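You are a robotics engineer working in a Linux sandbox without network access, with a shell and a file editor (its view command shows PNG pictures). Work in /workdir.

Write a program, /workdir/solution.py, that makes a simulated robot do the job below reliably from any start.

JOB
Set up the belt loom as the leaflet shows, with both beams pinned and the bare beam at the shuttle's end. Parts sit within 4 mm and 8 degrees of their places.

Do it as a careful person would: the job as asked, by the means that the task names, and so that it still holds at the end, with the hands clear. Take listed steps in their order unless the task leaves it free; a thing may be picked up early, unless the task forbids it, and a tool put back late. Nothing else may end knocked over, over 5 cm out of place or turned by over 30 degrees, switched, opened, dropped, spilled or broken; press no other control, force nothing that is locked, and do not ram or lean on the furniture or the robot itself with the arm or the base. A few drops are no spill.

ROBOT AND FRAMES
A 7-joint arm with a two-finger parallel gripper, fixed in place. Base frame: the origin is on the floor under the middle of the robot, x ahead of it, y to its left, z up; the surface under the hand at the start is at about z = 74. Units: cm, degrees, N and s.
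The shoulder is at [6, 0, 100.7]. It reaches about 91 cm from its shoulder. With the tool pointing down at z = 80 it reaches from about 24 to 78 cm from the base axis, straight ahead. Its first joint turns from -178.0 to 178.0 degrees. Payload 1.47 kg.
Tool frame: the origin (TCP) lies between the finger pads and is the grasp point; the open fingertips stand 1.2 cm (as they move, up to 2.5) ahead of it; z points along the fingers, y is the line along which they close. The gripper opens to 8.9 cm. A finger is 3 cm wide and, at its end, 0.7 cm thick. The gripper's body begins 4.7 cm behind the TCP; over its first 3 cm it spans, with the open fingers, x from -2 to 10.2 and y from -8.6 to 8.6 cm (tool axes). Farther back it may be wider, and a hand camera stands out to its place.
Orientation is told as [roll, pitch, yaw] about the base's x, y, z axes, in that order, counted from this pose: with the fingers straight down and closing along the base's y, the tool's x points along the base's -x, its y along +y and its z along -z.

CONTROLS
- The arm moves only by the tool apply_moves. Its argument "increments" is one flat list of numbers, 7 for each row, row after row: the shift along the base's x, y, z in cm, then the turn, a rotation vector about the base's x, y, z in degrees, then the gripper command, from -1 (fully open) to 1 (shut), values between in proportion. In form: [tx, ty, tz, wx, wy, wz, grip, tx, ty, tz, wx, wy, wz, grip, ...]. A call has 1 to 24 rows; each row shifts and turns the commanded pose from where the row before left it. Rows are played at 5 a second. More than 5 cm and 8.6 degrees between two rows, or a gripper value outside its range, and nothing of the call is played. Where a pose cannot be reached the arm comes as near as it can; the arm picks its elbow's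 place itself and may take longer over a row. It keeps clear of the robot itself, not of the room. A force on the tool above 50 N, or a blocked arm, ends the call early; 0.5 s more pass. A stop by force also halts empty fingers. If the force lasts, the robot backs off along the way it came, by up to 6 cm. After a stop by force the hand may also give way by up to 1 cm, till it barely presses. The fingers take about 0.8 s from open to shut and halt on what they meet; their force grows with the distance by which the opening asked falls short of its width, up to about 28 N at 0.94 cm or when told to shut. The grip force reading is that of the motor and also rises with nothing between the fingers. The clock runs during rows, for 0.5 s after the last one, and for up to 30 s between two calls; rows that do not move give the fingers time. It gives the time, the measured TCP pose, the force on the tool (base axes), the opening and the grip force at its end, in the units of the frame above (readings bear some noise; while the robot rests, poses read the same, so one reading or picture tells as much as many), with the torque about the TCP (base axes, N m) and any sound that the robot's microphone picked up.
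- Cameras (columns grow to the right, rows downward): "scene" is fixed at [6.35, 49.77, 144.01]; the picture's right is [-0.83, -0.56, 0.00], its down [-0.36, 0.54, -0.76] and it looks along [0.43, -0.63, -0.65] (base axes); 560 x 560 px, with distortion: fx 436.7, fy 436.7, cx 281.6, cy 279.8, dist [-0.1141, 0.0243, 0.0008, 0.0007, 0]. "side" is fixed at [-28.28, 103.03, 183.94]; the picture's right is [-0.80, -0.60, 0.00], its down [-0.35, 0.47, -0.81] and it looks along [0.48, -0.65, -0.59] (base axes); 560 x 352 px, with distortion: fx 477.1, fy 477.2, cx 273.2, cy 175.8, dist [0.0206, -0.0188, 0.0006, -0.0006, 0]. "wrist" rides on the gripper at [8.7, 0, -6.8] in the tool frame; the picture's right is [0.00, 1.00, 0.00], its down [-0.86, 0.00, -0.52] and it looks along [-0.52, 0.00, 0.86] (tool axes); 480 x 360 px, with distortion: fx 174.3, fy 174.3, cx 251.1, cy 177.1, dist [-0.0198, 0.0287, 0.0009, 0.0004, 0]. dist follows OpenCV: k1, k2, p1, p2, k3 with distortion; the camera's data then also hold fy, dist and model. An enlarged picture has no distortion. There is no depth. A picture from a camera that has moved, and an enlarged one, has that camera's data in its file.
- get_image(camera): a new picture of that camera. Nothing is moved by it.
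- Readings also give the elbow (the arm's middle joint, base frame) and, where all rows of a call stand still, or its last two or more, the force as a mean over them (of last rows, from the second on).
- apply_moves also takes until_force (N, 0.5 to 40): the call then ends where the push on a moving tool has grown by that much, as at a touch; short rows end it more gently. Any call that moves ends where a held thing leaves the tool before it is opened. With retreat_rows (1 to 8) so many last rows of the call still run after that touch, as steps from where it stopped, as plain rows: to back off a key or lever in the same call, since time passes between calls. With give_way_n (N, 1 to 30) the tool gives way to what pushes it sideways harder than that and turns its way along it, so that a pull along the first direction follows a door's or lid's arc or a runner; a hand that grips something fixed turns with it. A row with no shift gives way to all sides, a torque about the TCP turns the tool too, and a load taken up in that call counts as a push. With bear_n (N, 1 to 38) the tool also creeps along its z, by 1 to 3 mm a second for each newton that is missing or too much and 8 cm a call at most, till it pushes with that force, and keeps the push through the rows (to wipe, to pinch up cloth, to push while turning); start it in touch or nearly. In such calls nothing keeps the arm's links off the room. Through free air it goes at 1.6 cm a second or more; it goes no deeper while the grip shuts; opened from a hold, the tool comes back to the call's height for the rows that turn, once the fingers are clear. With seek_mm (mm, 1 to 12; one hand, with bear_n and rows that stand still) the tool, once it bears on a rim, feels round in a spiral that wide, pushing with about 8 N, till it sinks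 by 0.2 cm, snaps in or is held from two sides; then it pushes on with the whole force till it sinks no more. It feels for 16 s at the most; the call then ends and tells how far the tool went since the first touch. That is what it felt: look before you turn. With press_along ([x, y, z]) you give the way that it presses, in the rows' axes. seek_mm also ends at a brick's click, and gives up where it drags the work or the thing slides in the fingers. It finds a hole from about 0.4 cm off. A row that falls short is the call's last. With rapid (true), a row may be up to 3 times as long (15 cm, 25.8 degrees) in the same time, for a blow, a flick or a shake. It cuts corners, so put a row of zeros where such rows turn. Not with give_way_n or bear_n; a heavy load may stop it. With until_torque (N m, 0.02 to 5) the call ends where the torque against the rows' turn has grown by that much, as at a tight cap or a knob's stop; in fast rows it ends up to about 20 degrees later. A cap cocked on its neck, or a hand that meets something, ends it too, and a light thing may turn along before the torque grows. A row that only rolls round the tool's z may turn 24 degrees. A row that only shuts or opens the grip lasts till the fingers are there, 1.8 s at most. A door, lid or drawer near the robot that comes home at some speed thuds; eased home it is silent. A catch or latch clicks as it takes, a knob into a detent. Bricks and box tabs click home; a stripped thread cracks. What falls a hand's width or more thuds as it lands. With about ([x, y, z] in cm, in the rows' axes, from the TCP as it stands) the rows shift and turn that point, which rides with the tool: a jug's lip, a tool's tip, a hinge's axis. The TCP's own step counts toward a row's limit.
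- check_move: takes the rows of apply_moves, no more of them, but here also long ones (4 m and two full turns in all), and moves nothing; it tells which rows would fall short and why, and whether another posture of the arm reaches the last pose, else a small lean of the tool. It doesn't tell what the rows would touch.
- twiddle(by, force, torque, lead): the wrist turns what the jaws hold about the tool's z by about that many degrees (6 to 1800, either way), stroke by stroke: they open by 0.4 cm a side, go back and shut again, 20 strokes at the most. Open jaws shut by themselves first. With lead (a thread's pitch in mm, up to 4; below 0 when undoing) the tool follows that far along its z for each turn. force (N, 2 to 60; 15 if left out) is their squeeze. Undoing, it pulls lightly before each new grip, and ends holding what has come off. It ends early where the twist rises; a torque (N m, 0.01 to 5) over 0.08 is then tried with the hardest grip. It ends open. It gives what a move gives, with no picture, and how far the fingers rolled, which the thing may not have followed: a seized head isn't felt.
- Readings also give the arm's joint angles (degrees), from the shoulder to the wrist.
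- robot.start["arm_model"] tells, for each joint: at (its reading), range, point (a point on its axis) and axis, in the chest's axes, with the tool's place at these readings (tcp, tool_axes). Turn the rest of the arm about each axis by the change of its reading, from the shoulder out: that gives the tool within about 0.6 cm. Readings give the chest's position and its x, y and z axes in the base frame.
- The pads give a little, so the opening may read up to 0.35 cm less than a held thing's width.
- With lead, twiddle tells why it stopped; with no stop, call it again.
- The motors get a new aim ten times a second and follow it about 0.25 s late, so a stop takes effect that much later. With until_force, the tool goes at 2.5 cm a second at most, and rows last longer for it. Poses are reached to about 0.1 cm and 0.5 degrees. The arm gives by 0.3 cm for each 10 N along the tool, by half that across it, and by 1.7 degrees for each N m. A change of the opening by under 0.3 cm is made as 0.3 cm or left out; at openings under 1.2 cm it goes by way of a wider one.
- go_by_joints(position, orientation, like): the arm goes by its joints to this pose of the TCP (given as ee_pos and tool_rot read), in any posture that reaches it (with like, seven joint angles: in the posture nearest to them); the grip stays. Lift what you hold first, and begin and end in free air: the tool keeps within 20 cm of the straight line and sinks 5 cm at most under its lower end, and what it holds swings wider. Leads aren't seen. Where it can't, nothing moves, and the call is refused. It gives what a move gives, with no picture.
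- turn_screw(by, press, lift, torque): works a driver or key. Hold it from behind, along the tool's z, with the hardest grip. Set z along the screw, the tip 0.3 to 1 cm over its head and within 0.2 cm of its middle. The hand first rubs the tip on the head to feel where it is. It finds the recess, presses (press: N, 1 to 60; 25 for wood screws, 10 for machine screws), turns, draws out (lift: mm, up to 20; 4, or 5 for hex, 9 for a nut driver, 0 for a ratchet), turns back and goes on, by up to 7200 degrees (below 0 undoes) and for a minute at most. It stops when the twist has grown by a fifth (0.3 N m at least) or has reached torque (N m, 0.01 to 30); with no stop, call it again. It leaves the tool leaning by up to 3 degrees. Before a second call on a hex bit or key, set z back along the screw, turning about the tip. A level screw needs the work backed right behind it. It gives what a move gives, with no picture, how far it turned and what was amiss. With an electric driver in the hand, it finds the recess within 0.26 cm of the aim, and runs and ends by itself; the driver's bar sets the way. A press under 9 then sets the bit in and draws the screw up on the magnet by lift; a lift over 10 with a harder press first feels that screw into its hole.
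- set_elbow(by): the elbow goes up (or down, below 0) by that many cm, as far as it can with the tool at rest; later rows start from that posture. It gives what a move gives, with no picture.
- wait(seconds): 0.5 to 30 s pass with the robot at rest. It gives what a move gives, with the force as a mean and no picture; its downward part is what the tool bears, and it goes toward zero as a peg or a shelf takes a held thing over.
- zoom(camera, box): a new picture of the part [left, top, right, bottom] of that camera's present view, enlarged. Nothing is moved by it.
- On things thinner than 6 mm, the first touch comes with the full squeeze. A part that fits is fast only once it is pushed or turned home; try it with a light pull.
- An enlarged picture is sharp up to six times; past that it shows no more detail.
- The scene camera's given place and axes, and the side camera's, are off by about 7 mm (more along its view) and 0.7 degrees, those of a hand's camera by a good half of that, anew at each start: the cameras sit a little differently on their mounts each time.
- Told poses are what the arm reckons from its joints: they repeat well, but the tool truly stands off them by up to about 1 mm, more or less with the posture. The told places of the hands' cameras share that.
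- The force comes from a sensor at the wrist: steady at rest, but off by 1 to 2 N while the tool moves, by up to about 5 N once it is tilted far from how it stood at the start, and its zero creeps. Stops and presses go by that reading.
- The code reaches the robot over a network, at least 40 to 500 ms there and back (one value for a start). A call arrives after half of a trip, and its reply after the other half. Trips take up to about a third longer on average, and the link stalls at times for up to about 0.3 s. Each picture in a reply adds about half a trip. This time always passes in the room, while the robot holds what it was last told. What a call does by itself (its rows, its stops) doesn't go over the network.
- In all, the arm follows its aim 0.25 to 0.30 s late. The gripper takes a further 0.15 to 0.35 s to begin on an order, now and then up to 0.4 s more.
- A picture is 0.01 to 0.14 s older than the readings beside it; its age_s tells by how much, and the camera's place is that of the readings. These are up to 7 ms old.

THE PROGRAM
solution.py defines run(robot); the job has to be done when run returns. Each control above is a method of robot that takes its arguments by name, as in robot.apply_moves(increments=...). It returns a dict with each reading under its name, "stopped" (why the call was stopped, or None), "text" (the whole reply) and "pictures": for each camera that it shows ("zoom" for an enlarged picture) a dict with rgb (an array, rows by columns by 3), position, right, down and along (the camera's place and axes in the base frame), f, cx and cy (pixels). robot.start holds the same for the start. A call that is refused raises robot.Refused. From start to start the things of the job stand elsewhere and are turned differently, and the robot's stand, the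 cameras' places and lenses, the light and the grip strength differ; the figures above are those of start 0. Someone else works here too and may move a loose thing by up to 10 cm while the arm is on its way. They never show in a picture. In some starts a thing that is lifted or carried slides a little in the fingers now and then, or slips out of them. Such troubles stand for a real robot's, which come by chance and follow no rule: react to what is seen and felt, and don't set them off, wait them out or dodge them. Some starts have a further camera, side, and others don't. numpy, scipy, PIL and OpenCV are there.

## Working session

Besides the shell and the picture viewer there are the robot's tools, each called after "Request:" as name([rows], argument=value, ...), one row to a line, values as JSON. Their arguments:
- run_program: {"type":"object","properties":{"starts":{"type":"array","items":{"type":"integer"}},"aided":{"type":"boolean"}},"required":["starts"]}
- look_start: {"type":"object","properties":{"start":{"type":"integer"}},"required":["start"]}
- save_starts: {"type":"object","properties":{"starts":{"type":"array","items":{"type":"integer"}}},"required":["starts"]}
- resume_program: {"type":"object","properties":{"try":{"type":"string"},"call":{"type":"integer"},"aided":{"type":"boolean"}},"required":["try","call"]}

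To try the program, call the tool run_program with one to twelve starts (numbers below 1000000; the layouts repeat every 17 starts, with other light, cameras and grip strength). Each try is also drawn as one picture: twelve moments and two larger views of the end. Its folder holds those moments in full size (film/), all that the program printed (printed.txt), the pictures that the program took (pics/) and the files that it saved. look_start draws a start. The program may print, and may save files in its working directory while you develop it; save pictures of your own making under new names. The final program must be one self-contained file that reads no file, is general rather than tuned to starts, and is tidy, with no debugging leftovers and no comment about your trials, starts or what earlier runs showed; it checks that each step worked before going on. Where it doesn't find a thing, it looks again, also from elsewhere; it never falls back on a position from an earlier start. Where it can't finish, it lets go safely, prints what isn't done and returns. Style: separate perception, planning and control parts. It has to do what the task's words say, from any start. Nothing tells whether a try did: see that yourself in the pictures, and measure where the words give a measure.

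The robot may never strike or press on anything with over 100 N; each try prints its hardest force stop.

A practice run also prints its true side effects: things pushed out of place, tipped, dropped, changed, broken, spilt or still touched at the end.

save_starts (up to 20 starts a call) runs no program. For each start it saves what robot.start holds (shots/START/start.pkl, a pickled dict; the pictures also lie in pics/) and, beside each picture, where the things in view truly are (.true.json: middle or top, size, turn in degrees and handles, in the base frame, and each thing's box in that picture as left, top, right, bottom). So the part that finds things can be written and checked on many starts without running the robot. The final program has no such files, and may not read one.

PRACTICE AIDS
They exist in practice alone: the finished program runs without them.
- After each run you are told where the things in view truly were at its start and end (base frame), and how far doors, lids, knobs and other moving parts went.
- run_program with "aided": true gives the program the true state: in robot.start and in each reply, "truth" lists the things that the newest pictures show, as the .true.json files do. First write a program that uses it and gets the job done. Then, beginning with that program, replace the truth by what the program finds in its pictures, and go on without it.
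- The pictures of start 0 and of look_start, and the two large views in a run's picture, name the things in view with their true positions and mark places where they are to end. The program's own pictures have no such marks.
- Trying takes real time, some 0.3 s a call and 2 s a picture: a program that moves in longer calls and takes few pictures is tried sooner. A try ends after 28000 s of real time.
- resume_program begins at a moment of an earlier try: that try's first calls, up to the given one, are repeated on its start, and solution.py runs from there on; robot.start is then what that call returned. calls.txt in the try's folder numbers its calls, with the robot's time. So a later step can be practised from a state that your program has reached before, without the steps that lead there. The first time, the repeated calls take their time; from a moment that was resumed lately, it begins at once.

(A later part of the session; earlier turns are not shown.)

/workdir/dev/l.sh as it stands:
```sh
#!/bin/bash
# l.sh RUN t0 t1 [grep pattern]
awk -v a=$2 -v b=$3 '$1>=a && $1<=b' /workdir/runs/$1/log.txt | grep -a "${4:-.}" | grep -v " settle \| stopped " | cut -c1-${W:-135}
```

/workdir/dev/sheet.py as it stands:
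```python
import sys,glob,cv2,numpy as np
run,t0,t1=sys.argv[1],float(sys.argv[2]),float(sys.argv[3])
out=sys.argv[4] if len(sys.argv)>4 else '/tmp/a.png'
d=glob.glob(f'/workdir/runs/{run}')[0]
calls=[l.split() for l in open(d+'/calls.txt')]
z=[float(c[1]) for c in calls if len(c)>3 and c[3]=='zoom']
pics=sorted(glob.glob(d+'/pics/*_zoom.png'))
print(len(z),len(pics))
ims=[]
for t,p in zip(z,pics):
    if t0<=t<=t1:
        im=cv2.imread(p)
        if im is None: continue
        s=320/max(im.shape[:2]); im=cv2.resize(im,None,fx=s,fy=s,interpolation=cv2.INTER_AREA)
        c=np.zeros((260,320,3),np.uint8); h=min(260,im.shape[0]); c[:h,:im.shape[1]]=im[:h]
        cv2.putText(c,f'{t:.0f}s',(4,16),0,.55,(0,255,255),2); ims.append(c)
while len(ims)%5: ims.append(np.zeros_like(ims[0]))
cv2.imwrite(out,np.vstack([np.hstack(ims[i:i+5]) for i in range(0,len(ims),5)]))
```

View /workdir/runs/048_start114/film.png

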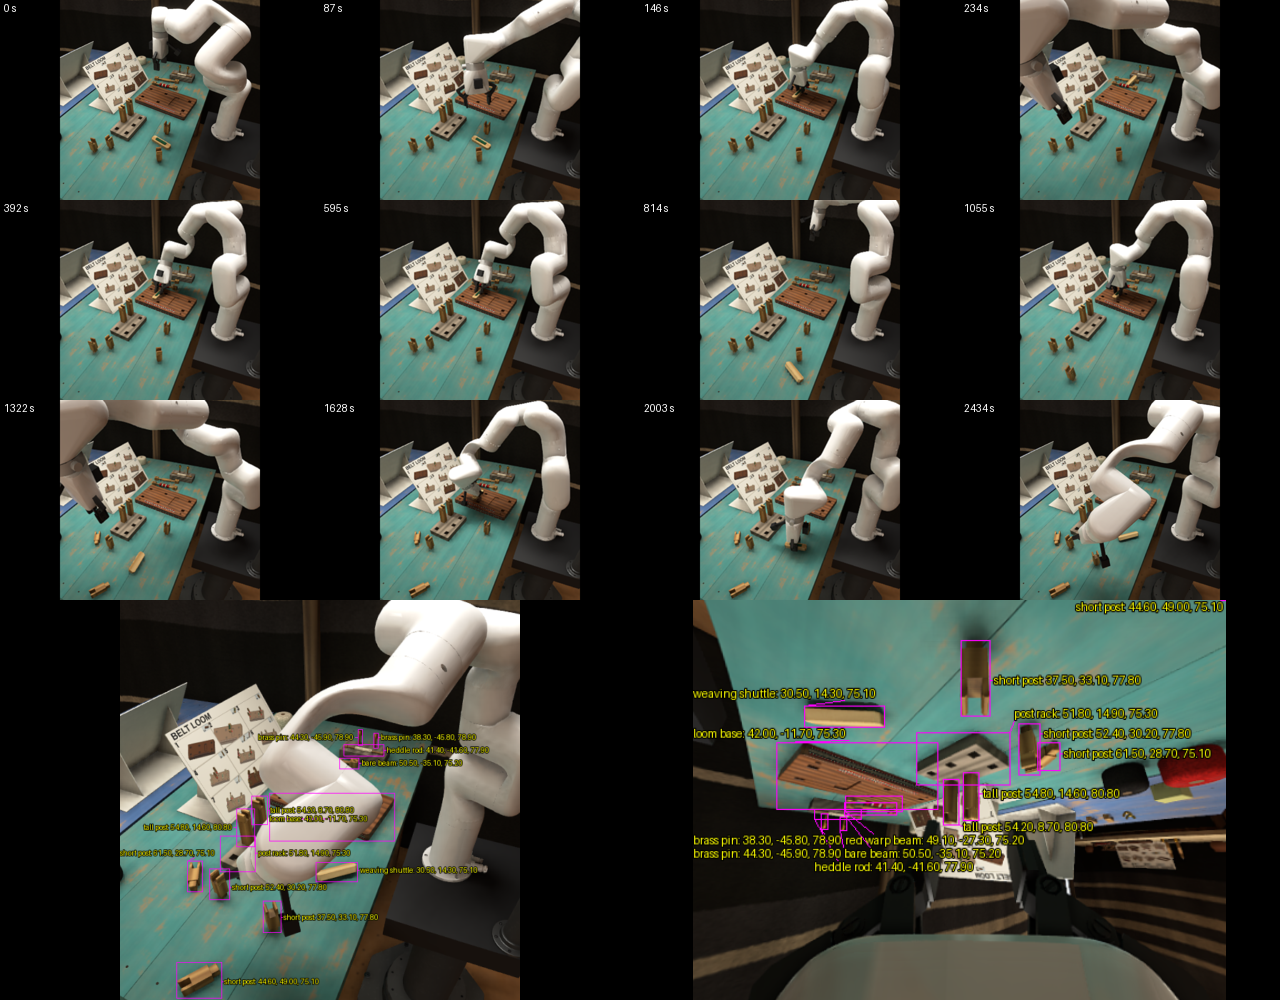

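```bash
cd /workdir && W=165 dev/l.sh 048_start114 0 160 | grep -a "base\|calib" | head -50; ls runs/048_start114/dbg | head -12; sed -n 1,44p src/10_kit.py; sed -n 54,145p src/10_kit.py
```

```text
22 guess loom base [42.18 -12.05 75.41|0.6 -0.1 -7.5] 0.38
22 guess loom base [40.24 -11.73 75.28|-0.2 -1.1 173.1] 0.33
22 guess loom base [47.33 -20.01 75.21|0.8 1.9 -98.9] 0.21
22 guess loom base [38.01 -3.53 75.48|1.8 -1.4 78.6] 0.15
22 guess loom base [41.22 -8.75 75.27|0.8 0.8 153.6] 0.24
22 guess loom base [43.44 -14.17 75.38|1.0 0.6 -27.9] 0.26
22 guess loom base [42.86 -12.38 75.39|-0.2 0.2 12.0] 0.24
22 spot loom base 0.61 7 [42.18 -12.05 75.41|0.6 -0.1 -7.5] 0.38
22 guess loom base [36.01 -3.07 75.41|-0.3 -1.0 88.5] 0.14
22 guess loom base [31.29 -8.86 75.43|-0.6 0.1 -168.4] 0.15
22 spot loom base 0.39 2 [36.01 -3.07 75.41|-0.3 -1.0 88.5] 0.14
22 guess loom base [50.80 -5.37 75.45|0.7 0.1 58.5] 0.13
22 guess loom base [54.20 -14.05 75.36|-0.1 -0.5 19.6] 0.17
22 spot loom base 0.31 2 [54.20 -14.05 75.36|-0.1 -0.5 19.6] 0.17
22 guess loom base [51.55 -20.78 75.28|0.1 0.0 -47.3] 0.20
22 guess loom base [49.09 -22.17 75.31|1.1 0.5 -77.0] 0.19
22 guess loom base [49.12 -22.60 75.33|-0.9 -0.1 108.2] 0.19
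22 spot loom base 0.30 3 [51.55 -20.78 75.28|0.1 0.0 -47.3] 0.20
22 guess loom base [26.47 -9.70 75.43|-0.8 0.4 -162.7] 0.12
22 guess loom base [26.31 -15.20 75.30|-0.3 0.0 -119.9] 0.10
22 spot loom base 0.22 2 [26.47 -9.70 75.43|-0.8 0.4 -162.7] 0.12
22 guess loom base [33.55 -19.85 75.20|-0.3 1.1 -60.0] 0.14
22 spot loom base 0.22 1 [33.55 -19.85 75.20|-0.3 1.1 -60.0] 0.14
22 calibrate [-0.12 0.10 -1.33|-0.3 -0.5 0.0] [41.97 -11.78 75.30|0.0 0.0 -7.8] 0.63
36 calibrate [-0.12 0.05 -1.29|-0.3 -0.6 0.0] [41.97 -11.77 75.29|-0.0 0.0 -7.7] 0.60
36 base (-0.00 -0.01 -0.02 0.01 0.00 -0.03) 0.63
124 base (-0.01 0.09 0.04 -0.03 -0.03 0.06) 0.50
126 base (-0.01 0.02 0.04 -0.00 0.03 -0.05) 0.44
137 base (0.01 0.01 -0.00 0.00 0.00 0.01) 0.43
146 base (-0.02 0.04 -0.02 -0.01 -0.00 -0.02) 0.44
156 base (-0.02 -0.02 0.04 0.01 -0.01 0.02) 0.40
156 SETBACK the base is no longer where it was
001_examine.pkl
002_examine.pkl
003_survey.pkl
004_inspect.pkl
005_inspect.pkl
006_sight.pkl
007_sight.pkl
008_sight.pkl
009_sight.pkl
010_survey.pkl
011_sight.pkl
012_examine.pkl

# ======================================================================================
# The kit: what the things look like, how they rest, how they are held and where they go
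# ======================================================================================

TABLE_TOP = 74.0
FINGERTIP = 2.5
UPRIGHT = (0, 0, 0)
PAINT, OAK, WALNUT, GREY, WHITE, RED, GREEN, BRASS, ANY = (1 << bit for bit in range(9))


def post_shape(height, slot):
    def section(inner, outer):
        return rectangle((outer - inner) / 2, 1.1) + [(inner + outer) / 2, 0]

    top, full = height / 2, section(slot / 2, 1.24)
    prong = [(top - 2.2, full), (top - 0.3, full), (top, section(slot / 2 + 0.2, 1.16))]
    return Shape([box(OAK, (-1.24, 1.24), (-1.1, 1.1), (1.6 - top, top - 2.2)),
                  box(OAK, (-0.8, 0.8), (-0.8, 0.8), (-top, 1.6 - top)),
                  *(Solid(OAK, prong, yawed(side)) for side in (0, 180))])


def beam_shape(drum):
    solids = list(drum)
    for side in (-1, 1):
        solids += [roller(OAK, 0.6, side * 3.4, side * 6.2),
                   slab(OAK, 1.2, 1.4, 1.2, at=(0, side * 7.6, 0), both_sides=True),
                   mouth(circle(0.45), circle(0.6), (0, side * 7.8, 1.2), 0.15),
                   mouth(circle(0.45), circle(0.6), (0, side * 7.8, -1.2), 0.15, (0, 180, 0))]
    return Shape(solids)


def warp_drum():
    return [roller(RED, 1.12, -0.9, 0.9),
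            *(roller(material, 1.12, side * start, side * end) for side in (-1, 1)
              for material, start, end in ((ANY, 0.9, 2.15), (RED, 2.15, 3.4)))]


def rod_shape():
    return Shape([*(roller(OAK, 0.72, side * 6.2, side * 7.3, 0.15) for side in (-1, 1)),
                  *(roller(OAK, 0.4, side * 3.2, side * 6.2) for side in (-1, 1)),
                  roller(ANY, 0.72, -3.2, 3.2)])




def sockets(xs, ys):
    return [mouth(rectangle(0.835, 0.835), rectangle(0.952, 0.952), (x, y, 1.3))
            for x in xs for y in ys]


def base_shape():
    return Shape([slab(WALNUT, 16.5, 9.5, 1.3, 0.5),
                  *sockets((-13.5, -2.5, 13.5), (-4.8, 4.8)),
                  *(mouth(circle(0.49), circle(0.612), (x, -7.8, 1.3)) for x in (-13.5, 13.5)),
                  mouth(rectangle(1.49, 5.09, 0.65), rectangle(1.615, 5.22, 0.73), (5.5, 0, 1.3))])


def leaflet_shape():
    return Shape([box(WHITE, (-21, 21), (-14.85, 14.85), (-0.03, 0.03), frame(turn=(60, 0, 0)))], 0.5)


class Kind:
    """A sort of thing.

    rests: the turns by which it may lie on a flat top, the handiest first.
    lookalikes: the turns of its own after which it looks nearly the same.
    symmetry: the smallest turns about its own y and z after which it looks just the same.
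    """

    def __init__(self, name, shape, count=1, rests=(UPRIGHT,), lookalikes=(), symmetry=(360, 180)):
        self.name, self.shape, self.count = name, shape, count
        self.palette = sum(shape.materials - {ANY})
        self.rests = [frame(turn=turn) for turn in rests]
        self.lookalikes = np.array([frame(turn=turn) for turn in (UPRIGHT, *lookalikes)])
        self.twins = np.array([yawed(yaw) @ frame(turn=(0, roll, 0))
                               for yaw in range(0, 360, symmetry[1]) for roll in range(0, 360, symmetry[0])])

    def resting(self, turn, surface=TABLE_TOP):
        """The height of its middle where it lies on a surface, turned like that."""
        return surface - (self.shape.corners @ turn[2, :3]).min()

    def twin_nearest(self, pose, other):
        """Of the poses that look like this one, the one that is turned most like the other."""
        twins = pose @ self.twins
        return twins[np.argmax(np.sum(twins[:, :3, :3] * other[:3, :3], axis=(1, 2)))]

    def mismatch(self, pose, other):
        """The distance and the angle between two poses of it."""
        step = difference(self.twin_nearest(pose, other), other)
        return length(step[:3]), length(step[3:])


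def post_kind(name, height, slot, count):
    return Kind(name, post_shape(height, slot), count, [UPRIGHT, (90, 0, 0), (0, 90, 0)],
                [(0, 0, 90), (180, 0, 0), 180 * unit(np.array([1, 1, 0]))])


def beam_kind(name, drum):
    return Kind(name, beam_shape(drum), 1, [UPRIGHT, (0, 90, 0), (90, 0, 0)], [(0, 90, 0)], (180, 180))


BASE = Kind('loom base', base_shape(), lookalikes=[(0, 0, 180)], symmetry=(360, 360))
LEAFLET = Kind('leaflet', leaflet_shape(), symmetry=(360, 360))
POST_RACK = Kind('post rack', Shape([slab(GREY, 8.5, 5.5, 1.3, 0.2), *sockets((-6, 0, 6), (-3, 3))]))
PIN_RACK = Kind('pin rack', Shape([slab(GREY, 4.25, 8.5, 1.8, 0.2)]))
RED_BEAM = beam_kind('red warp beam', warp_drum())
BARE_BEAM = beam_kind('bare beam', [roller(OAK, 1.04, -3.4, 3.4, 0.15)])
SHUTTLE = Kind('shuttle', shuttle_shape(), 1, [UPRIGHT, (90, 0, 0), (0, 90, 0), (0, 152, 0)])
ROD = Kind('heddle rod', rod_shape(), 1, [UPRIGHT, (90, 0, 0)], symmetry=(3, 180))
TALL_POST = post_kind('tall post', 11.6, 0.92, 2)
SHORT_POST = post_kind('short post', 7.6, 1.32, 4)
PIN = Kind('pin', pin_shape(), 2, [(86.5, 0, 0)], symmetry=(360, 3))
POSTS = (TALL_POST, SHORT_POST)
BEAMS = (RED_BEAM, BARE_BEAM)
STANDS = (BASE, POST_RACK, PIN_RACK)
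PARTS = (*BEAMS, SHUTTLE, ROD, *POSTS, PIN)
KINDS = (BASE, LEAFLET, POST_RACK, PIN_RACK, *PARTS)

# A place that a stand has for a part, in the stand's frame.
Berth = namedtuple('Berth', 'stand kind pose')
LOOM = [Berth(BASE, SHUTTLE, frame((5.5, 0, 1.86))),
        *(Berth(BASE, SHORT_POST, frame((x, y, 3.5))) for x in (-13.5, 13.5) for y in (-4.8, 4.8)),
        *(Berth(BASE, TALL_POST, frame((-2.5, y, 5.5))) for y in (-4.8, 4.8)),
        Berth(BASE, RED_BEAM, frame((-13.5, 0, 5.7))),
        Berth(BASE, BARE_BEAM, frame((13.5, 0, 5.7))),
        *(Berth(BASE, PIN, frame((x, -7.8, 4.4))) for x in (-13.5, 13.5)),
        Berth(BASE, ROD, frame((-2.5, 0, 9.5)))]
RACKED = [*(Berth(POST_RACK, kind, frame((x, y, z), (0, 0, yaw)))
            for kind, z in ((SHORT_POST, 3.5), (TALL_POST, 5.5))
            for x in (-6, 0, 6) for y in (-3, 3) for yaw in (0, 90)),
          *(Berth(PIN_RACK, PIN, frame((x, y, 3.1))) for x in (-2.5, 2.5) for y in (-3, 3)),
          *(Berth(PIN_RACK, ROD, frame((x, 0, 2.15))) for x in (-1.5, 1.5))]

# How far off its seat a part that is home may be seen: along and about the seat's axes.
# A beam may be rolled, as its pin rights it.
```

```bash
cd /workdir && python3 dev/sheet.py 048_start114 0 58 /tmp/a.png
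```

```text
572 572
```

View /tmp/a.png

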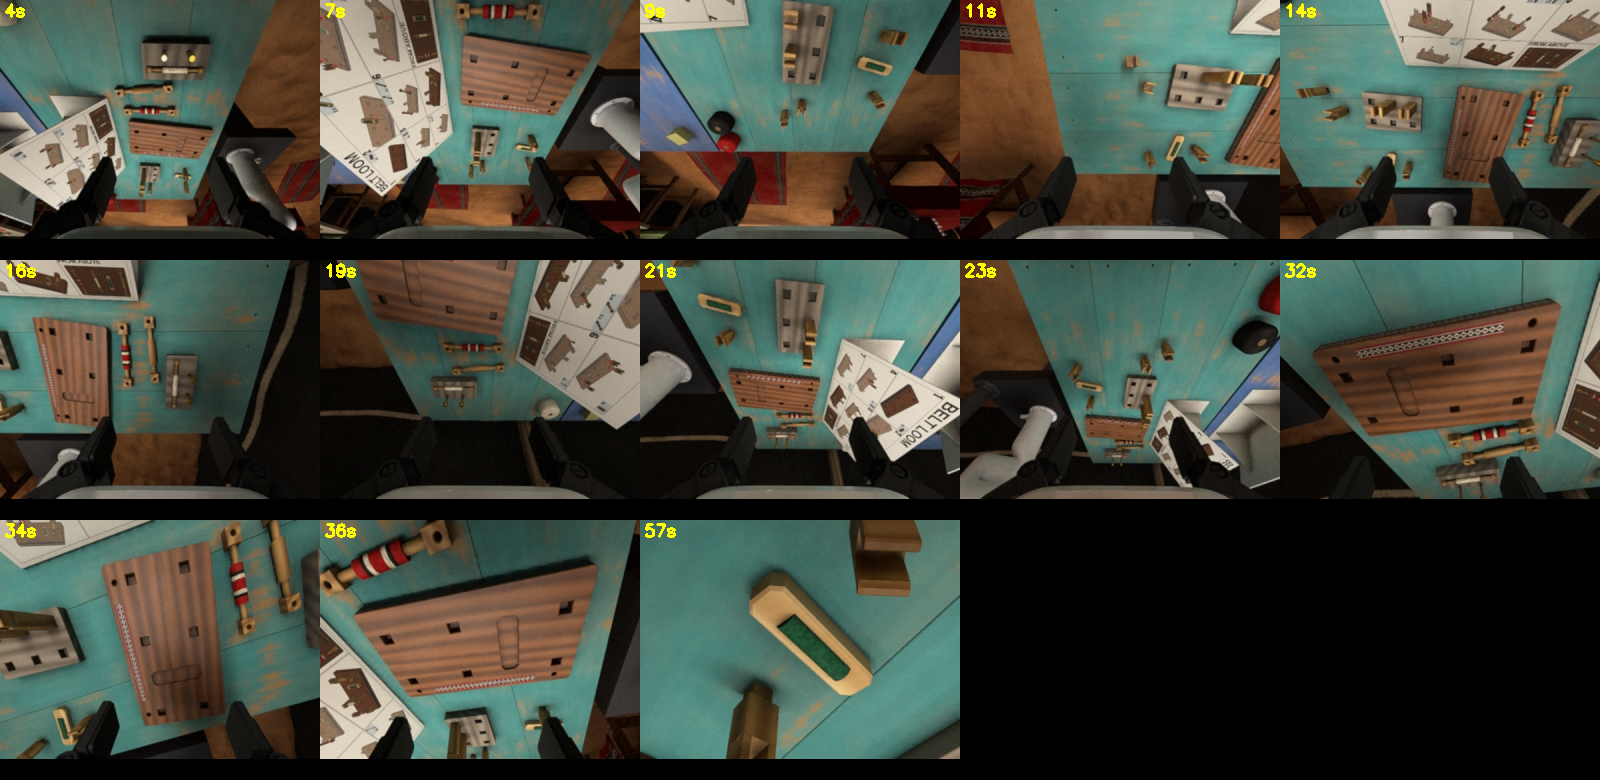

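```bash
cd /workdir && ls && wc -l src/* && cat src/20_perception.py
```

```text
build.py
dev
keep
mont.py
pics
runs
shots
solution.py
src
start0
   227 src/00_head.py
   236 src/10_kit.py
   813 src/20_perception.py
   458 src/30_planning.py
   477 src/40_control.py
  2211 total

# ======================================================================================
# Perception
# ======================================================================================

# Limits of warmth (red over blue), tint (magenta over green) and brightness, all as natural
# logarithms and counted from the table's paint as the same camera sees it.
COLOURS = {PAINT: ((-0.3, -0.2, -0.7), (0.3, 0.2, 0.5)),
           OAK: ((0.75, -0.05, -2.2), (1.7, 0.46, 1.0)),
           WALNUT: ((0.74, 0.47, -2.2), (1.4, 0.85, 0.5)),
           GREY: ((0.45, 0.33, -1.8), (0.76, 0.58, 0.25)),
           WHITE: ((0.3, 0.25, -0.4), (0.72, 0.55, 2.0)),
           RED: ((1.0, 1.05, -3.0), (3.0, 3.0, 0.5)),
           GREEN: ((-0.3, -1.3, -2.0), (0.72, -0.12, 0.3)),
           BRASS: ((0.8, -1.2, -1.8), (2.8, 0.2, 2.0))}


class Body:
    """A thing of a known kind at an estimated pose."""

    def __init__(self, kind, pose):
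        self.kind, self.shape, self.pose = kind, kind.shape, pose
        self.support = 0.0

    @property
    def centre(self):
        return self.pose[:3, 3]

    @property
    def corners(self):
        return carry(self.pose, self.shape.corners)

    def hides(self, points, eye):
        hidden = length(np.cross(unit(points - eye), self.centre - eye)) < self.shape.radius
        if hidden.any():
            back = inverse(self.pose)
            hidden[hidden] = self.shape.hides(carry(back, points[hidden]), carry(back, eye))
        return hidden

    def gap(self, points):
        return self.shape.gap(carry(inverse(self.pose), points))

    def underlies(self, points):
        return self.gap(points * (1 - UP) + self.centre * UP) < 0

    def near(self, other, margin=0.0):
        return length(self.centre - other.centre) < self.shape.radius + other.shape.radius + margin

    def clashes(self, others, share=0.1):
        """Whether more than a share of it would be inside another part. A pin may pass through a beam."""
        points = carry(self.pose, probes(self.shape)[0])
        solid = set(PARTS) - set(BEAMS if self.kind is PIN else ())
        return any(other.kind in solid and self.near(other) and np.mean(other.gap(points) < 0.1) > share
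                   for other in others)


def shades(rgb):
    """Warmth, tint and brightness at each pixel."""
    red, green, blue = cv2.split(np.log(cv2.GaussianBlur(np.float32(rgb), (0, 0), 1) + 4))
    return np.dstack([red - blue, red + blue - 2 * green, green])


def told_pose(picture):
    pose = frame(picture['position'])
    axes = np.column_stack([picture[name] for name in ('right', 'down', 'along')])
    pose[:3, :3] = Rotation.from_matrix(axes).as_matrix()
    return pose


class Camera:
    """The hand camera's lens, its colour cast, and (as pose) how it sits off its told place."""

    def __init__(self, picture, tool):
        self.mount = inverse(tool) @ told_pose(picture)
        self.size = np.array(picture['rgb'].shape[1::-1])
        self.lens = np.array([[picture['f'], 0, picture['cx']],
                              [0, picture.get('fy', picture['f']), picture['cy']], [0, 0, 1]])
        self.distortion = np.array(picture.get('dist', np.zeros(5)), float)
        self.pose = np.eye(4)
        self.paint = np.zeros(3)

    def box_round(self, points, tool):
        """The part of the picture that shows the points, with the tool at the given pose."""
        local = carry(inverse(tool @ self.mount @ self.pose), points)
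        local[:, 2] = np.maximum(local[:, 2], 0.5 * length(local[:, :2]))
        pixels = cv2.projectPoints(local, np.zeros(3), np.zeros(3), self.lens, self.distortion)[0][:, 0]
        low, high = np.clip([pixels.min(axis=0), pixels.max(axis=0)], 0, self.size)
        half = self.size / 2 * np.clip(((high - low + 16) / self.size).max(), 1 / 5, 1)
        middle = np.clip((low + high) / 2, half, self.size - half)
        return [round(value) for value in (*(middle - half), *(middle + half))]

    def balance(self, views):
        """Take the table's blue-green paint as the reference for all colours."""
        pixels = np.vstack([shades(view.rgb)[::4, ::4].reshape(-1, 3) for view in views])
        warmth, tint, brightness = pixels.T
        painted = (warmth + tint < -0.4) & (abs(warmth - tint) < 0.5) & (brightness > 3.6)
        if painted.any():
            self.paint = np.median(pixels[painted], axis=0)


class View:
    """A picture without distortion, with the told pose of its camera and what rode in front of it."""

    def __init__(self, camera, picture, screens=()):
        self.camera, self.rgb, self.screens = camera, picture['rgb'], list(screens)
        self.focal, self.middle = picture['f'], np.array([picture['cx'], picture['cy']])
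        self.size = np.array(self.rgb.shape[1::-1])
        self.pose = told_pose(picture)
        self.blurs = {}

    @property
    def true_pose(self):
        return self.pose @ self.camera.pose

    @cached_property
    def materials(self):
        """At each pixel one bit for each material that it could show."""
        relative = shades(self.rgb) - np.float32(self.camera.paint)
        bits = np.full(self.rgb.shape[:2], ANY, np.uint16)
        for material, limits in COLOURS.items():
            mask = cv2.inRange(relative, *limits)
            bits[(mask if material == PAINT else cv2.dilate(mask, None)) > 0] |= material
        return bits

    def materials_at(self, points):
        """The materials that show in line with each point; none where it is out of the picture."""
        return self.sample(self.materials, points)

    def sample(self, image, points):
        pixels = self.project(points)[0] + 0.5
        inside = np.all((pixels > 0) & (pixels < self.size), axis=1)
        columns, rows = pixels[inside].astype(int).T
        values = np.zeros((len(points), *image.shape[2:]), image.dtype)
        values[inside] = image[rows, columns]
        return values

    def silhouette(self, bodies):
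        mask = np.zeros(self.rgb.shape[:2], np.uint8)
        for body in bodies:
            for solid in body.shape.solids:
                pixels = np.clip(self.project(carry(body.pose, solid.corners))[0], -3e4, 3e4)
                cv2.fillConvexPoly(mask, cv2.convexHull(np.int32(pixels)), 1)
        return mask

    def ignore(self, body):
        """Leave out the part of the picture that shows a carried body."""
        self.screens.append(body)
        self.materials[cv2.dilate(self.silhouette([body]), np.ones((15, 15))) > 0] = 0

    def blurred(self, scale):
        """The picture smoothed, with its shadows brightened."""
        if scale not in self.blurs:
            self.blurs[scale] = cv2.GaussianBlur(22 * np.sqrt(np.float32(self.rgb) + 12), (0, 0), 0.7 * scale)
        return self.blurs[scale]

    def edge_maps(self, blur):
        """For each of eight directions across, how near each pixel is to an edge."""
        slopes = [cv2.Sobel(self.blurred(2), cv2.CV_32F, *order) / 4 for order in ((1, 0), (0, 1))]
        grid = np.float32(np.dstack(np.meshgrid(*map(np.arange, self.size))))
        whole = np.hypot(*map(length, slopes))
        maps = []
        for angle in np.arange(8) * np.pi / 8:
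            across = np.float32([np.cos(angle), np.sin(angle)])
            contrast = length(across[0] * slopes[0] + across[1] * slopes[1])
            beside = np.maximum(*(cv2.remap(contrast, grid + step, None, cv2.INTER_LINEAR) for step in (across, -across)))
            ridges = (contrast > beside) * (contrast > 0.93 * whole) * np.clip((contrast - 1) / 6, 0, 1)
            widened = cv2.dilate(np.float32(ridges), np.ones((2 * blur + 1,) * 2))
            maps.append(cv2.GaussianBlur(widened, (0, 0), blur))
        return np.array(maps)

    def project(self, points):
        """The pixels of the points, and their depths."""
        local = carry(inverse(self.true_pose), points)
        depths = np.maximum(local[:, 2], 1e-3)
        return self.focal * local[:, :2] / depths[:, None] + self.middle, depths

    def showing(self, points, screens, limit):
        """The indices of the points that are in the picture and behind none of the screens.

        They are thinned out to about the limit; the second result says by what factor.
        """
        pixels, _ = self.project(points)
        shown = np.flatnonzero(np.all((pixels > 3) & (pixels < self.size - 4), axis=1))
        stride = 1 + len(shown) // limit
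        shown = shown[::stride]
        for screen in (*self.screens, *screens):
            shown = shown[~screen.hides(points[shown], self.true_pose[:3, 3])]
        return shown, stride


def leverage(pull, points, pivot):
    """How a small shift and turn about the pivot moves the points along the pulls."""
    return np.hstack([pull, np.radians(np.cross(points - pivot, pull))])


class Trace:
    """A body's edges laid over a view, with the contrast found on a line across each."""

    STEPS = 20
    CLOSE = 22

    def __init__(self, body, view, screens, reach):
        self.view = view
        shape, camera = body.shape, view.true_pose
        seen, plainness = shape.edges_seen_from(carry(inverse(body.pose), camera[:3, 3]))
        points = carry(body.pose, shape.points[seen])
        shown, stride = view.showing(points, [other for other in screens if other is not body], 700)
        self.count = len(shown)
        if not self.count:
            return
        self.points = points = points[shown]
        self.pixels, depths = view.project(points)
        along = view.project(points + shape.spans[seen[shown]] @ body.pose[:3, :3].T)[0] - self.pixels
        self.weights = plainness[shown] * length(along) * stride * depths / np.median(depths)
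        self.across = unit(along)[:, ::-1] * [1, -1]
        outward = np.sum(self.across * (self.pixels - view.middle), axis=1)
        self.pull = np.c_[view.focal * self.across, -outward] / depths[:, None] @ camera[:3, :3].T
        self.gain = view.focal / np.median(depths)
        self.reach = max(2.0, reach * self.gain)
        self.scale = int(np.ceil(2 * self.reach / self.STEPS))
        breadth = np.clip(length(along), 3 * self.scale, 8 + 3 * self.scale)
        palette = ANY if self.gain > self.CLOSE and reach < 0.2 else body.kind.palette
        self.contrast = self.measure(unit(along) * breadth[:, None], shape.made_of[seen[shown]] | palette)

    def measure(self, breadth, palette):
        """The change of colour at each step across, where one of the palette's colours is near."""
        offsets = np.arange(-self.STEPS - 2, self.STEPS + 3) * self.scale / 2
        lines = self.pixels[:, None] + offsets[:, None] * self.across[:, None]
        colours = np.mean([cv2.remap(self.view.blurred(self.scale), np.float32(lines + share * breadth[:, None]),
                                     None, cv2.INTER_LINEAR, borderMode=cv2.BORDER_REPLICATE)
                           for share in np.linspace(-0.5, 0.5, 5 if self.gain > self.CLOSE else 3)], axis=0)
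        own = cv2.remap(self.view.materials, np.float32(lines), None, cv2.INTER_NEAREST) & np.uint16(palette[:, None])
        near = cv2.dilate(own, np.ones((1, 17), np.uint8))[:, 2:-2] > 0
        return near * length(colours[:, 4:] - colours[:, :-4]) / 2

    def precision(self):
        """The weight of each point in a fit: two centimetres of edge count as one measurement."""
        return self.weights / (2 * self.gain) / ((0.015 * self.gain) ** 2 + (self.reach / 6) ** 2)

    def merit(self, shifts):
        """How much edge lies under the points for each column of shifts (pixels)."""
        strength = np.pad(self.contrast / (self.contrast + 8), ((0, 0), (1, 1)))
        steps = np.clip(2 * shifts / self.scale + self.STEPS + 1.5, 0, 2 * self.STEPS + 2)
        return self.weights @ np.take_along_axis(strength, steps.astype(int), axis=1)

    def nearest_edges(self):
        """How far across from each point the likeliest edge lies (pixels), and how clear it is."""
        before, here, after = self.contrast[:, :-2], self.contrast[:, 1:-1], self.contrast[:, 2:]
        offsets = np.arange(1 - self.STEPS, self.STEPS) * self.scale / 2
        peaks = (here > before) & (here >= after) & (here > 2) & (abs(offsets) < 1.5 * self.reach)
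        best = np.argmax(peaks * np.sqrt(here) * np.exp(-2 * (offsets / self.reach) ** 2), axis=1)
        found, before, here, after = (values[np.arange(self.count), best]
                                      for values in (peaks, before, here, after))
        fraction = (before - after) / np.minimum(before - 2 * here + after, -1e-6) / 2
        return found * (offsets[best] + fraction * self.scale / 2), found * np.minimum(here / 8, 1)


class Fit:
    """Fits poses to the edges in some views.

    spreads tells, for a body and if wanted for the camera, how far off its pose may be:
    three shifts and three turns, or a matrix whose columns are the ways in which it may be off.
    screens are the bodies that may hide something. riders are bodies that go along with the body.
    """

    def __init__(self, views, spreads, screens=(), riders=()):
        self.views, self.screens, self.riders = views, screens, riders
        self.free = list(spreads)
        self.priors = [thing.pose for thing in self.free]
        self.spread = block_diag(*(np.diag(s) if np.ndim(s) == 1 else s for s in spreads.values()))
        self.stiffness = np.linalg.inv(self.spread @ self.spread.T)

    def traces(self, reach):
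        traces = (Trace(body, view, self.screens, reach)
                  for view in self.views for body in (self.free[0], *self.riders))
        return [trace for trace in traces if trace.count]

    def slopes(self, trace):
        """How a nudge of each pose moves the trace's points across their edges (pixels)."""
        on_body = leverage(trace.pull, trace.points, self.free[0].centre)
        on_view = -leverage(trace.pull, trace.points, trace.view.true_pose[:3, 3])
        on_camera = on_view @ np.kron(np.eye(2), trace.view.pose[:3, :3])
        return np.hstack([on_body, on_camera][:len(self.free)])

    def move(self, step):
        back = inverse(self.free[0].pose)
        for thing, part in zip(self.free, step.reshape(-1, 6)):
            thing.pose = nudged(thing.pose, part)
        for rider in self.riders:
            rider.pose = self.free[0].pose @ back @ rider.pose

    def search(self, reach):
        """Try many poses within the spreads and move to the one that lies on the most edge."""
        traces = [(trace, np.float32(self.slopes(trace) @ self.spread)) for trace in self.traces(reach)]
        random = np.random.default_rng(0)
        best = np.zeros((len(self.spread), 1))
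        for width, count in ((1.0, 400), (0.3, 150)):
            tries = np.float32(np.hstack([best, best + width * random.normal(size=(len(best), count))]))
< truncated lines 317-552 >
...dy is not inside a known one, nor mostly hidden, nor afloat in the air."""
    points = carry(body.pose, probes(body.shape)[0])
    shown, whole = (sum(len(view.showing(points, screens, 60)[0]) for view in views) for screens in (known, []))
    skin = carry(body.pose, body.shape.skin[0])
    gaps = [other.gap(skin).min() for other in known if body.near(other)]
    return not body.clashes(known) and shown > 0.25 * whole and min([skin[:, 2].min() - TABLE_TOP, *gaps]) < 0.7


def find(kind, count, guesses, views, known, spread=RESTING):
    """Bodies of this kind at the likeliest spots, best first; the search ends when so many are sure."""
    found = []
    while guesses and len(found) < count + 6 and sum(body.support > SURE for body in found) < count:
        top_score, top_pose = guesses[0]
        if Body(kind, top_pose).clashes(known, 0.3):
            guesses = guesses[1:]
            continue
        near = [length(pose[:2, 3] - top_pose[:2, 3]) < 0.6 * kind.shape.radius for _, pose in guesses]
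        rivals = []
        for score, pose in itertools.compress(guesses, near):
            if len(rivals) == 8 or (rivals and score < 0.6 * top_score):
                break
            if all(kind.mismatch(pose, other)[1] > 20 or abs(pose[2, 3] - other[2, 3]) > 0.5
                   for other in rivals):
                rivals.append(pose)
        body = best_fit(kind, rivals, views, known, spread)
        if spread is LEANING:
            body = best_fit(kind, body.pose @ kind.lookalikes, views, known, spread)
        note('spot', kind.name, top_score, len(rivals), body.pose, body.support)  # DEV
        body.support *= kind not in PARTS or plausible(body, views, known)
        found.append(body)
        guesses = list(itertools.compress(guesses, np.logical_not(near)))
        if body.support > 0.4:
            guesses = [guess for guess in guesses if not Body(kind, guess[1]).clashes([body])]
    return sorted(found, key=lambda body: -body.support)


def spread_about(pivot, body, spread):
    """The ways in which a body may be off, given along and about the axes of another pose."""
    axes = pivot[:3, :3]
    swing = np.radians(np.cross(axes.T, body.centre - pivot[:3, 3])).T
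    return np.block([[axes, swing], [np.zeros((3, 3)), axes]]) * spread


def levelled(body):
    """The body's pose, set flat on the table."""
    yaw = np.degrees(np.arctan2(body.pose[1, 0], body.pose[0, 0]))
    return frame((*body.centre[:2], body.kind.resting(np.eye(4))), (0, 0, yaw))


def fit_held(part, view, hand):
    """Fit a part between the fingers, where it may have slid. Tells whether it was made out."""
    pads = hand.pose @ frame((0, 0, 1.5))

    def fitted(pose, slide):
        body = Body(part.kind, pose)
        spread = spread_about(pads, body, (slide, 0.1, slide, 0.7, 10 * slide, 0.7))
        Fit([view], {body: spread}).refine(0.25, 0.15, 0.08, 0.04, 0.04)
        body.support = edge_support(body, [view], []) * (body.gap(carry(hand.pose, PALM)).min() > -0.3)
        return body

    best = unmoved = fitted(part.pose, 0.08)
    for slide, twists, margin in ((1.0, np.linspace(-8, 8, 13), 0.02), (2.6, np.linspace(-50, 50, 55), 0.08)):
        steps = np.arange(-slide, slide, 0.1)
        shifts = np.array(list(itertools.product(steps, [0], steps))) @ pads[:3, :3].T
        turns = [pads @ frame(turn=(0, twist, 0)) @ inverse(pads) @ unmoved.pose for twist in twists]
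        slid = max((fitted(pose, 0.4) for pose in scan(part.shape, view, turns, shifts)),
                   key=lambda body: body.support, default=unmoved)
        note('held', difference(inverse(hand.pose) @ unmoved.pose, inverse(hand.pose) @ part.pose), unmoved.support, difference(inverse(hand.pose) @ slid.pose, inverse(hand.pose) @ part.pose)[::2], slid.support)  # DEV
        if slid.support > best.support + margin:
            best = slid
        if best.support > 0.6 and length(best.centre - part.centre) < 0.3:
            break
    if best.support > 0.52:
        part.pose = best.pose
    return best.support > 0.52


class Bench:
    """What is known of the things on the table."""

    def __init__(self):
        self.bodies, self.refuted = [], []
        self.table = self.paint = np.zeros((0, 3))
        self.untouched, self.last_taken = True, np.zeros(3)

    def all(self, *kinds):
        return [body for body in self.bodies if body.kind in kinds]

    def besides(self, body):
        return [other for other in self.bodies if other is not body]

    def missing(self, held):
        """How many things of each kind are neither known on the table nor held."""
        return Counter({kind: kind.count for kind in KINDS}) - Counter(
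            body.kind for body in (*self.bodies, held) if body)

    @property
    def base(self):
        return self.all(BASE)[0]

    def seat(self, berth, like):
        """The pose of a part in a berth of the loom, turned most like a given pose."""
        return berth.kind.twin_nearest(self.base.pose @ berth.pose, like)

    def occupant(self, berth):
        """The part that sits properly in a berth of the loom."""
        for body in self.all(berth.kind) if self.all(BASE) else []:
            offset = difference(inverse(self.seat(berth, body.pose)) @ body.pose, np.eye(4))
            if np.all(abs(offset) < PLAY[body.kind]):
                return body
        return None

    def fitted(self):
        return [part for part in map(self.occupant, LOOM) if part]

    def loose(self):
        fitted = self.fitted()
        return [part for part in self.all(*PARTS) if part not in fitted]

    def open_berths(self):
        return [berth for berth in LOOM if not self.occupant(berth)]

    def calibrate(self, views):
        """Fit the camera's seat on its mount to the base. Tells whether the base was found."""
        camera = views[0].camera
        if not self.bodies:
            camera.balance(views)
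            self.bodies = find(BASE, 1, Volume(views, table_top(views)[0], 6).guesses(BASE, []), views, [])[:1]
        for base in self.bodies:
            base.pose = levelled(base)
            spreads = {base: (1, 1, 0.01, 0.01, 0.01, 3), camera: (0.4, 0.4, 1, 0.4, 0.4, 0.4)}
            Fit(views, spreads).refine(2, 1.5, 1, 0.7, 0.5, 0.3, 0.2, 0.1, 0.05)
            note('calibrate', camera.pose, base.pose, support(base, views, []))  # DEV
        self.bodies = [base for base in self.bodies if support(base, views, []) > 0.5]
        return bool(self.bodies)

    def review(self, views):
        """Map the table anew, and keep only the things that are still where they were."""
        table, self.paint = table_top(views)
        self.table = max(table, self.table, key=len)
        loom = self.all(BASE) + self.fitted()
        if loom:
            self.refit_base(views)
        for body in self.bodies:
            if body not in loom:
                Fit(views, {body: RESTING}, self.bodies).refine(0.25, 0.12, 0.06)
        note('kept', [(body.kind.name[:5], support(body, views, self.bodies)) for body in self.bodies])  # DEV
        needed = {body: 0.42 if body in loom else 0.3 if self.berthed(body) else 0.5 for body in self.bodies}
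        self.bodies = [body for body in self.bodies if support(body, views, self.bodies) > needed[body]]

    def berthed(self, body):
        return any(np.all(np.less(body.kind.mismatch(pose, body.pose), (0.5, 20)))
                   for pose in berth_poses(body.kind, self.all(*STANDS)))

    def take(self, part):
        self.bodies.remove(part)
        self.untouched, self.last_taken = False, part.centre

    def refute(self, part):
        """Forget a part, and want a closer look before believing it to be there again."""
        self.bodies.remove(part)
        self.refuted.append(part)

    def trusts(self, body):
        """Whether a body seen from afar can do without a closer look."""
        if any(other.kind is body.kind and length(other.centre - body.centre) < 1.5 for other in self.refuted):
            return False
        if body.kind not in PARTS:
            return body.support > CREDIBLE
        laid_out = self.untouched and apart(body.pose, levelled(body)) < 0.5
        needed = 0.45 if self.berthed(body) else SURE if laid_out else 1
        return body.support > needed and not body.clashes(self.bodies)

    def sift(self, found, held):
        """Add the missing bodies that can be trusted, and give the parts that need a closer look."""
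        for body in sorted(found, key=lambda body: -body.support):
            if body.support > FAINT and body.kind in self.missing(held):
                note('found', body.kind.name, body.pose, body.support)  # DEV
                if self.trusts(body):
                    self.bodies.append(body)
                elif body.kind in PARTS and not body.clashes(self.bodies):
                    yield body

    def search(self, views, held, middle, reach):
        """Search round a spot for the missing things, giving the parts that need a closer look one by one."""
        low = Volume(views, self.table_round(middle, reach), 15, self.bodies)
        for kind, count in self.missing(held).items():
            volume = low
            if kind is LEAFLET:
                ground = np.unique(np.vstack([self.table, self.table + (15, 0, 0)]), axis=0)
                volume = Volume(views, ground, 27, self.bodies)
            found = find(kind, count, volume.guesses(kind, self.all(*STANDS)), views, self.bodies)
            weak = [body for body in found if body.support < 0.45 and kind in PARTS]
            yield from self.sift([body for body in found if body not in weak], held)
            if kind in PARTS and kind in self.missing(held):
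                low.explain(self.all(kind))
                leaning = find(kind, 1, low.leaning_guesses(kind), views, self.bodies, LEANING)
                yield from self.sift(weak + leaning, held)
            low.explain(self.all(kind))
        for base in self.all(BASE):
            base.pose = max(base.pose @ BASE.lookalikes, key=self.count_fitted)

    def table_round(self, middle, reach):
        return self.table[length((self.table - middle)[:, :2]) < reach]

    def patches(self, spacing):
        """Spots that cover the table within reach, beginning where a part was last taken up."""
        ground = self.table_round(np.zeros(3), 85)
        _, tiles, sizes = np.unique((ground - ground.min(axis=0)) // spacing, axis=0,
                                    return_inverse=True, return_counts=True)
        spots = [ground[tiles.ravel() == tile].mean(axis=0) for tile in np.flatnonzero(sizes > 200)]
        return sorted(spots, key=lambda spot: length(spot - self.last_taken))

    def examine(self, lead, views):
        """Search close views for a part in any pose near a lead, and add it if it is there."""
        kind, reach = lead.kind, lead.shape.radius + 4
        volume = Volume(views, self.table_round(lead.centre, reach), 15, self.bodies)
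        resting = find(kind, 1, volume.guesses(kind, self.all(*STANDS)), views, self.bodies)
        found = [*resting, best_fit(kind, lead.pose @ kind.lookalikes, views, self.bodies, LEANING)]
        if max(body.support for body in found) < 0.65:
            found += find(kind, 1, volume.leaning_guesses(kind), views, self.bodies, LEANING)
        for body in found:
            body.support *= length(body.centre - lead.centre) < reach and plausible(body, views, self.bodies)
        best = max(found, key=lambda body: body.support + 0.06 * (body in resting))
        note('examine', kind.name, lead.pose, lead.support, best.pose, best.support, edge_support(best, views, self.bodies))  # DEV
        show('examine', views, [best, lead], self.bodies)  # DEV
        if best.support > CREDIBLE and edge_support(best, views, self.bodies) > 0.52:
            self.bodies.append(best)

    def count_fitted(self, base_pose):
        """How many parts are in their places with the base at that pose: they tell which way round it is."""
        self.base.pose = base_pose
        return len(self.fitted())

    def stranger_near(self, point, view):
        """Whether something now hides table that was bare, close to the point."""
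        known = cv2.dilate(view.silhouette(self.bodies + view.screens), np.ones((19, 19)))
        things = (view.materials & (OAK | WALNUT | GREY | RED) > 0) & (known == 0)
        things = cv2.morphologyEx(np.uint8(things), cv2.MORPH_OPEN, np.ones((7, 7)))
        area = view.sample(things, self.paint[length((self.paint - point)[:, :2]) < 14]).sum() * Volume.CELL ** 2
        note('stranger', area)  # DEV
        return area > 4

    def inspect(self, part, poses, views, screens=(), spread=(0.2, 0.2, 0.06, 0.5, 0.5, 4.0)):
        """Fit a part afresh to close views, from each of the poses. Tells whether it is there."""
        screens = [*self.besides(part), *screens]
        best = best_fit(part.kind, poses, views, screens, spread)
        edges = edge_support(best, views, screens)
        note('inspect', part.kind.name, best.pose, difference(best.pose, part.pose), best.support, edges)  # DEV
        show('inspect', views, [best], screens)  # DEV
        there = edges > (0.5 if best.support > CREDIBLE else 0.7 if best.support else 1)
        if there:
            part.pose = best.pose
        return there

    def inspect_seated(self, part, berth, views, screens=()):
        """The same for a part that should be in a berth. A beam may be rolled, a pin stand beside its hole."""
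        seat = self.seat(berth, part.pose)
        rolls = (0, *np.outer((9, 18, 27, 40), (-1, 1)).flat) if part.kind in BEAMS else (0,)
        spread = spread_about(seat, Body(part.kind, seat), np.minimum(np.divide(PLAY[part.kind], 3), 4))
        poses = [*(seat @ frame(turn=(0, roll, 0)) for roll in rolls), part.pose]
        if part.kind is PIN:
            poses += [self.base.pose @ berth.pose @ frame(1.15 * UP, (0, roll, 0)) for roll in range(-14, 15, 7)]
        there = self.inspect(part, poses, views, screens, spread)
        if there and part.kind in BEAMS and hole_support(part, views, [*self.besides(part), *screens]) < -0.5:
            part.pose = part.pose @ frame(turn=(0, 90, 0))
        return there

    def refit_base(self, views, screens=()):
        """Fit the base afresh, together with the parts in it. Tells whether it is there."""
        base, fitted = self.base, self.fitted()
        screens, before = [*self.bodies, *screens], base.pose
        fit = Fit(views, {base: (0.15, 0.15, 0.08, 0.04, 0.04, 0.2)}, screens,
                  [part for part in fitted if part.kind in (SHUTTLE, *POSTS)])
        fit.priors = [levelled(base)]
        fit.search(0.5).refine(0.2, 0.1, 0.05, 0.05)
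        for part in set(fitted) - set(fit.riders):
            part.pose = base.pose @ inverse(before) @ part.pose
        note('base', difference(base.pose, before), support(base, views, screens))  # DEV
        return support(base, views, screens) > 0.42
```

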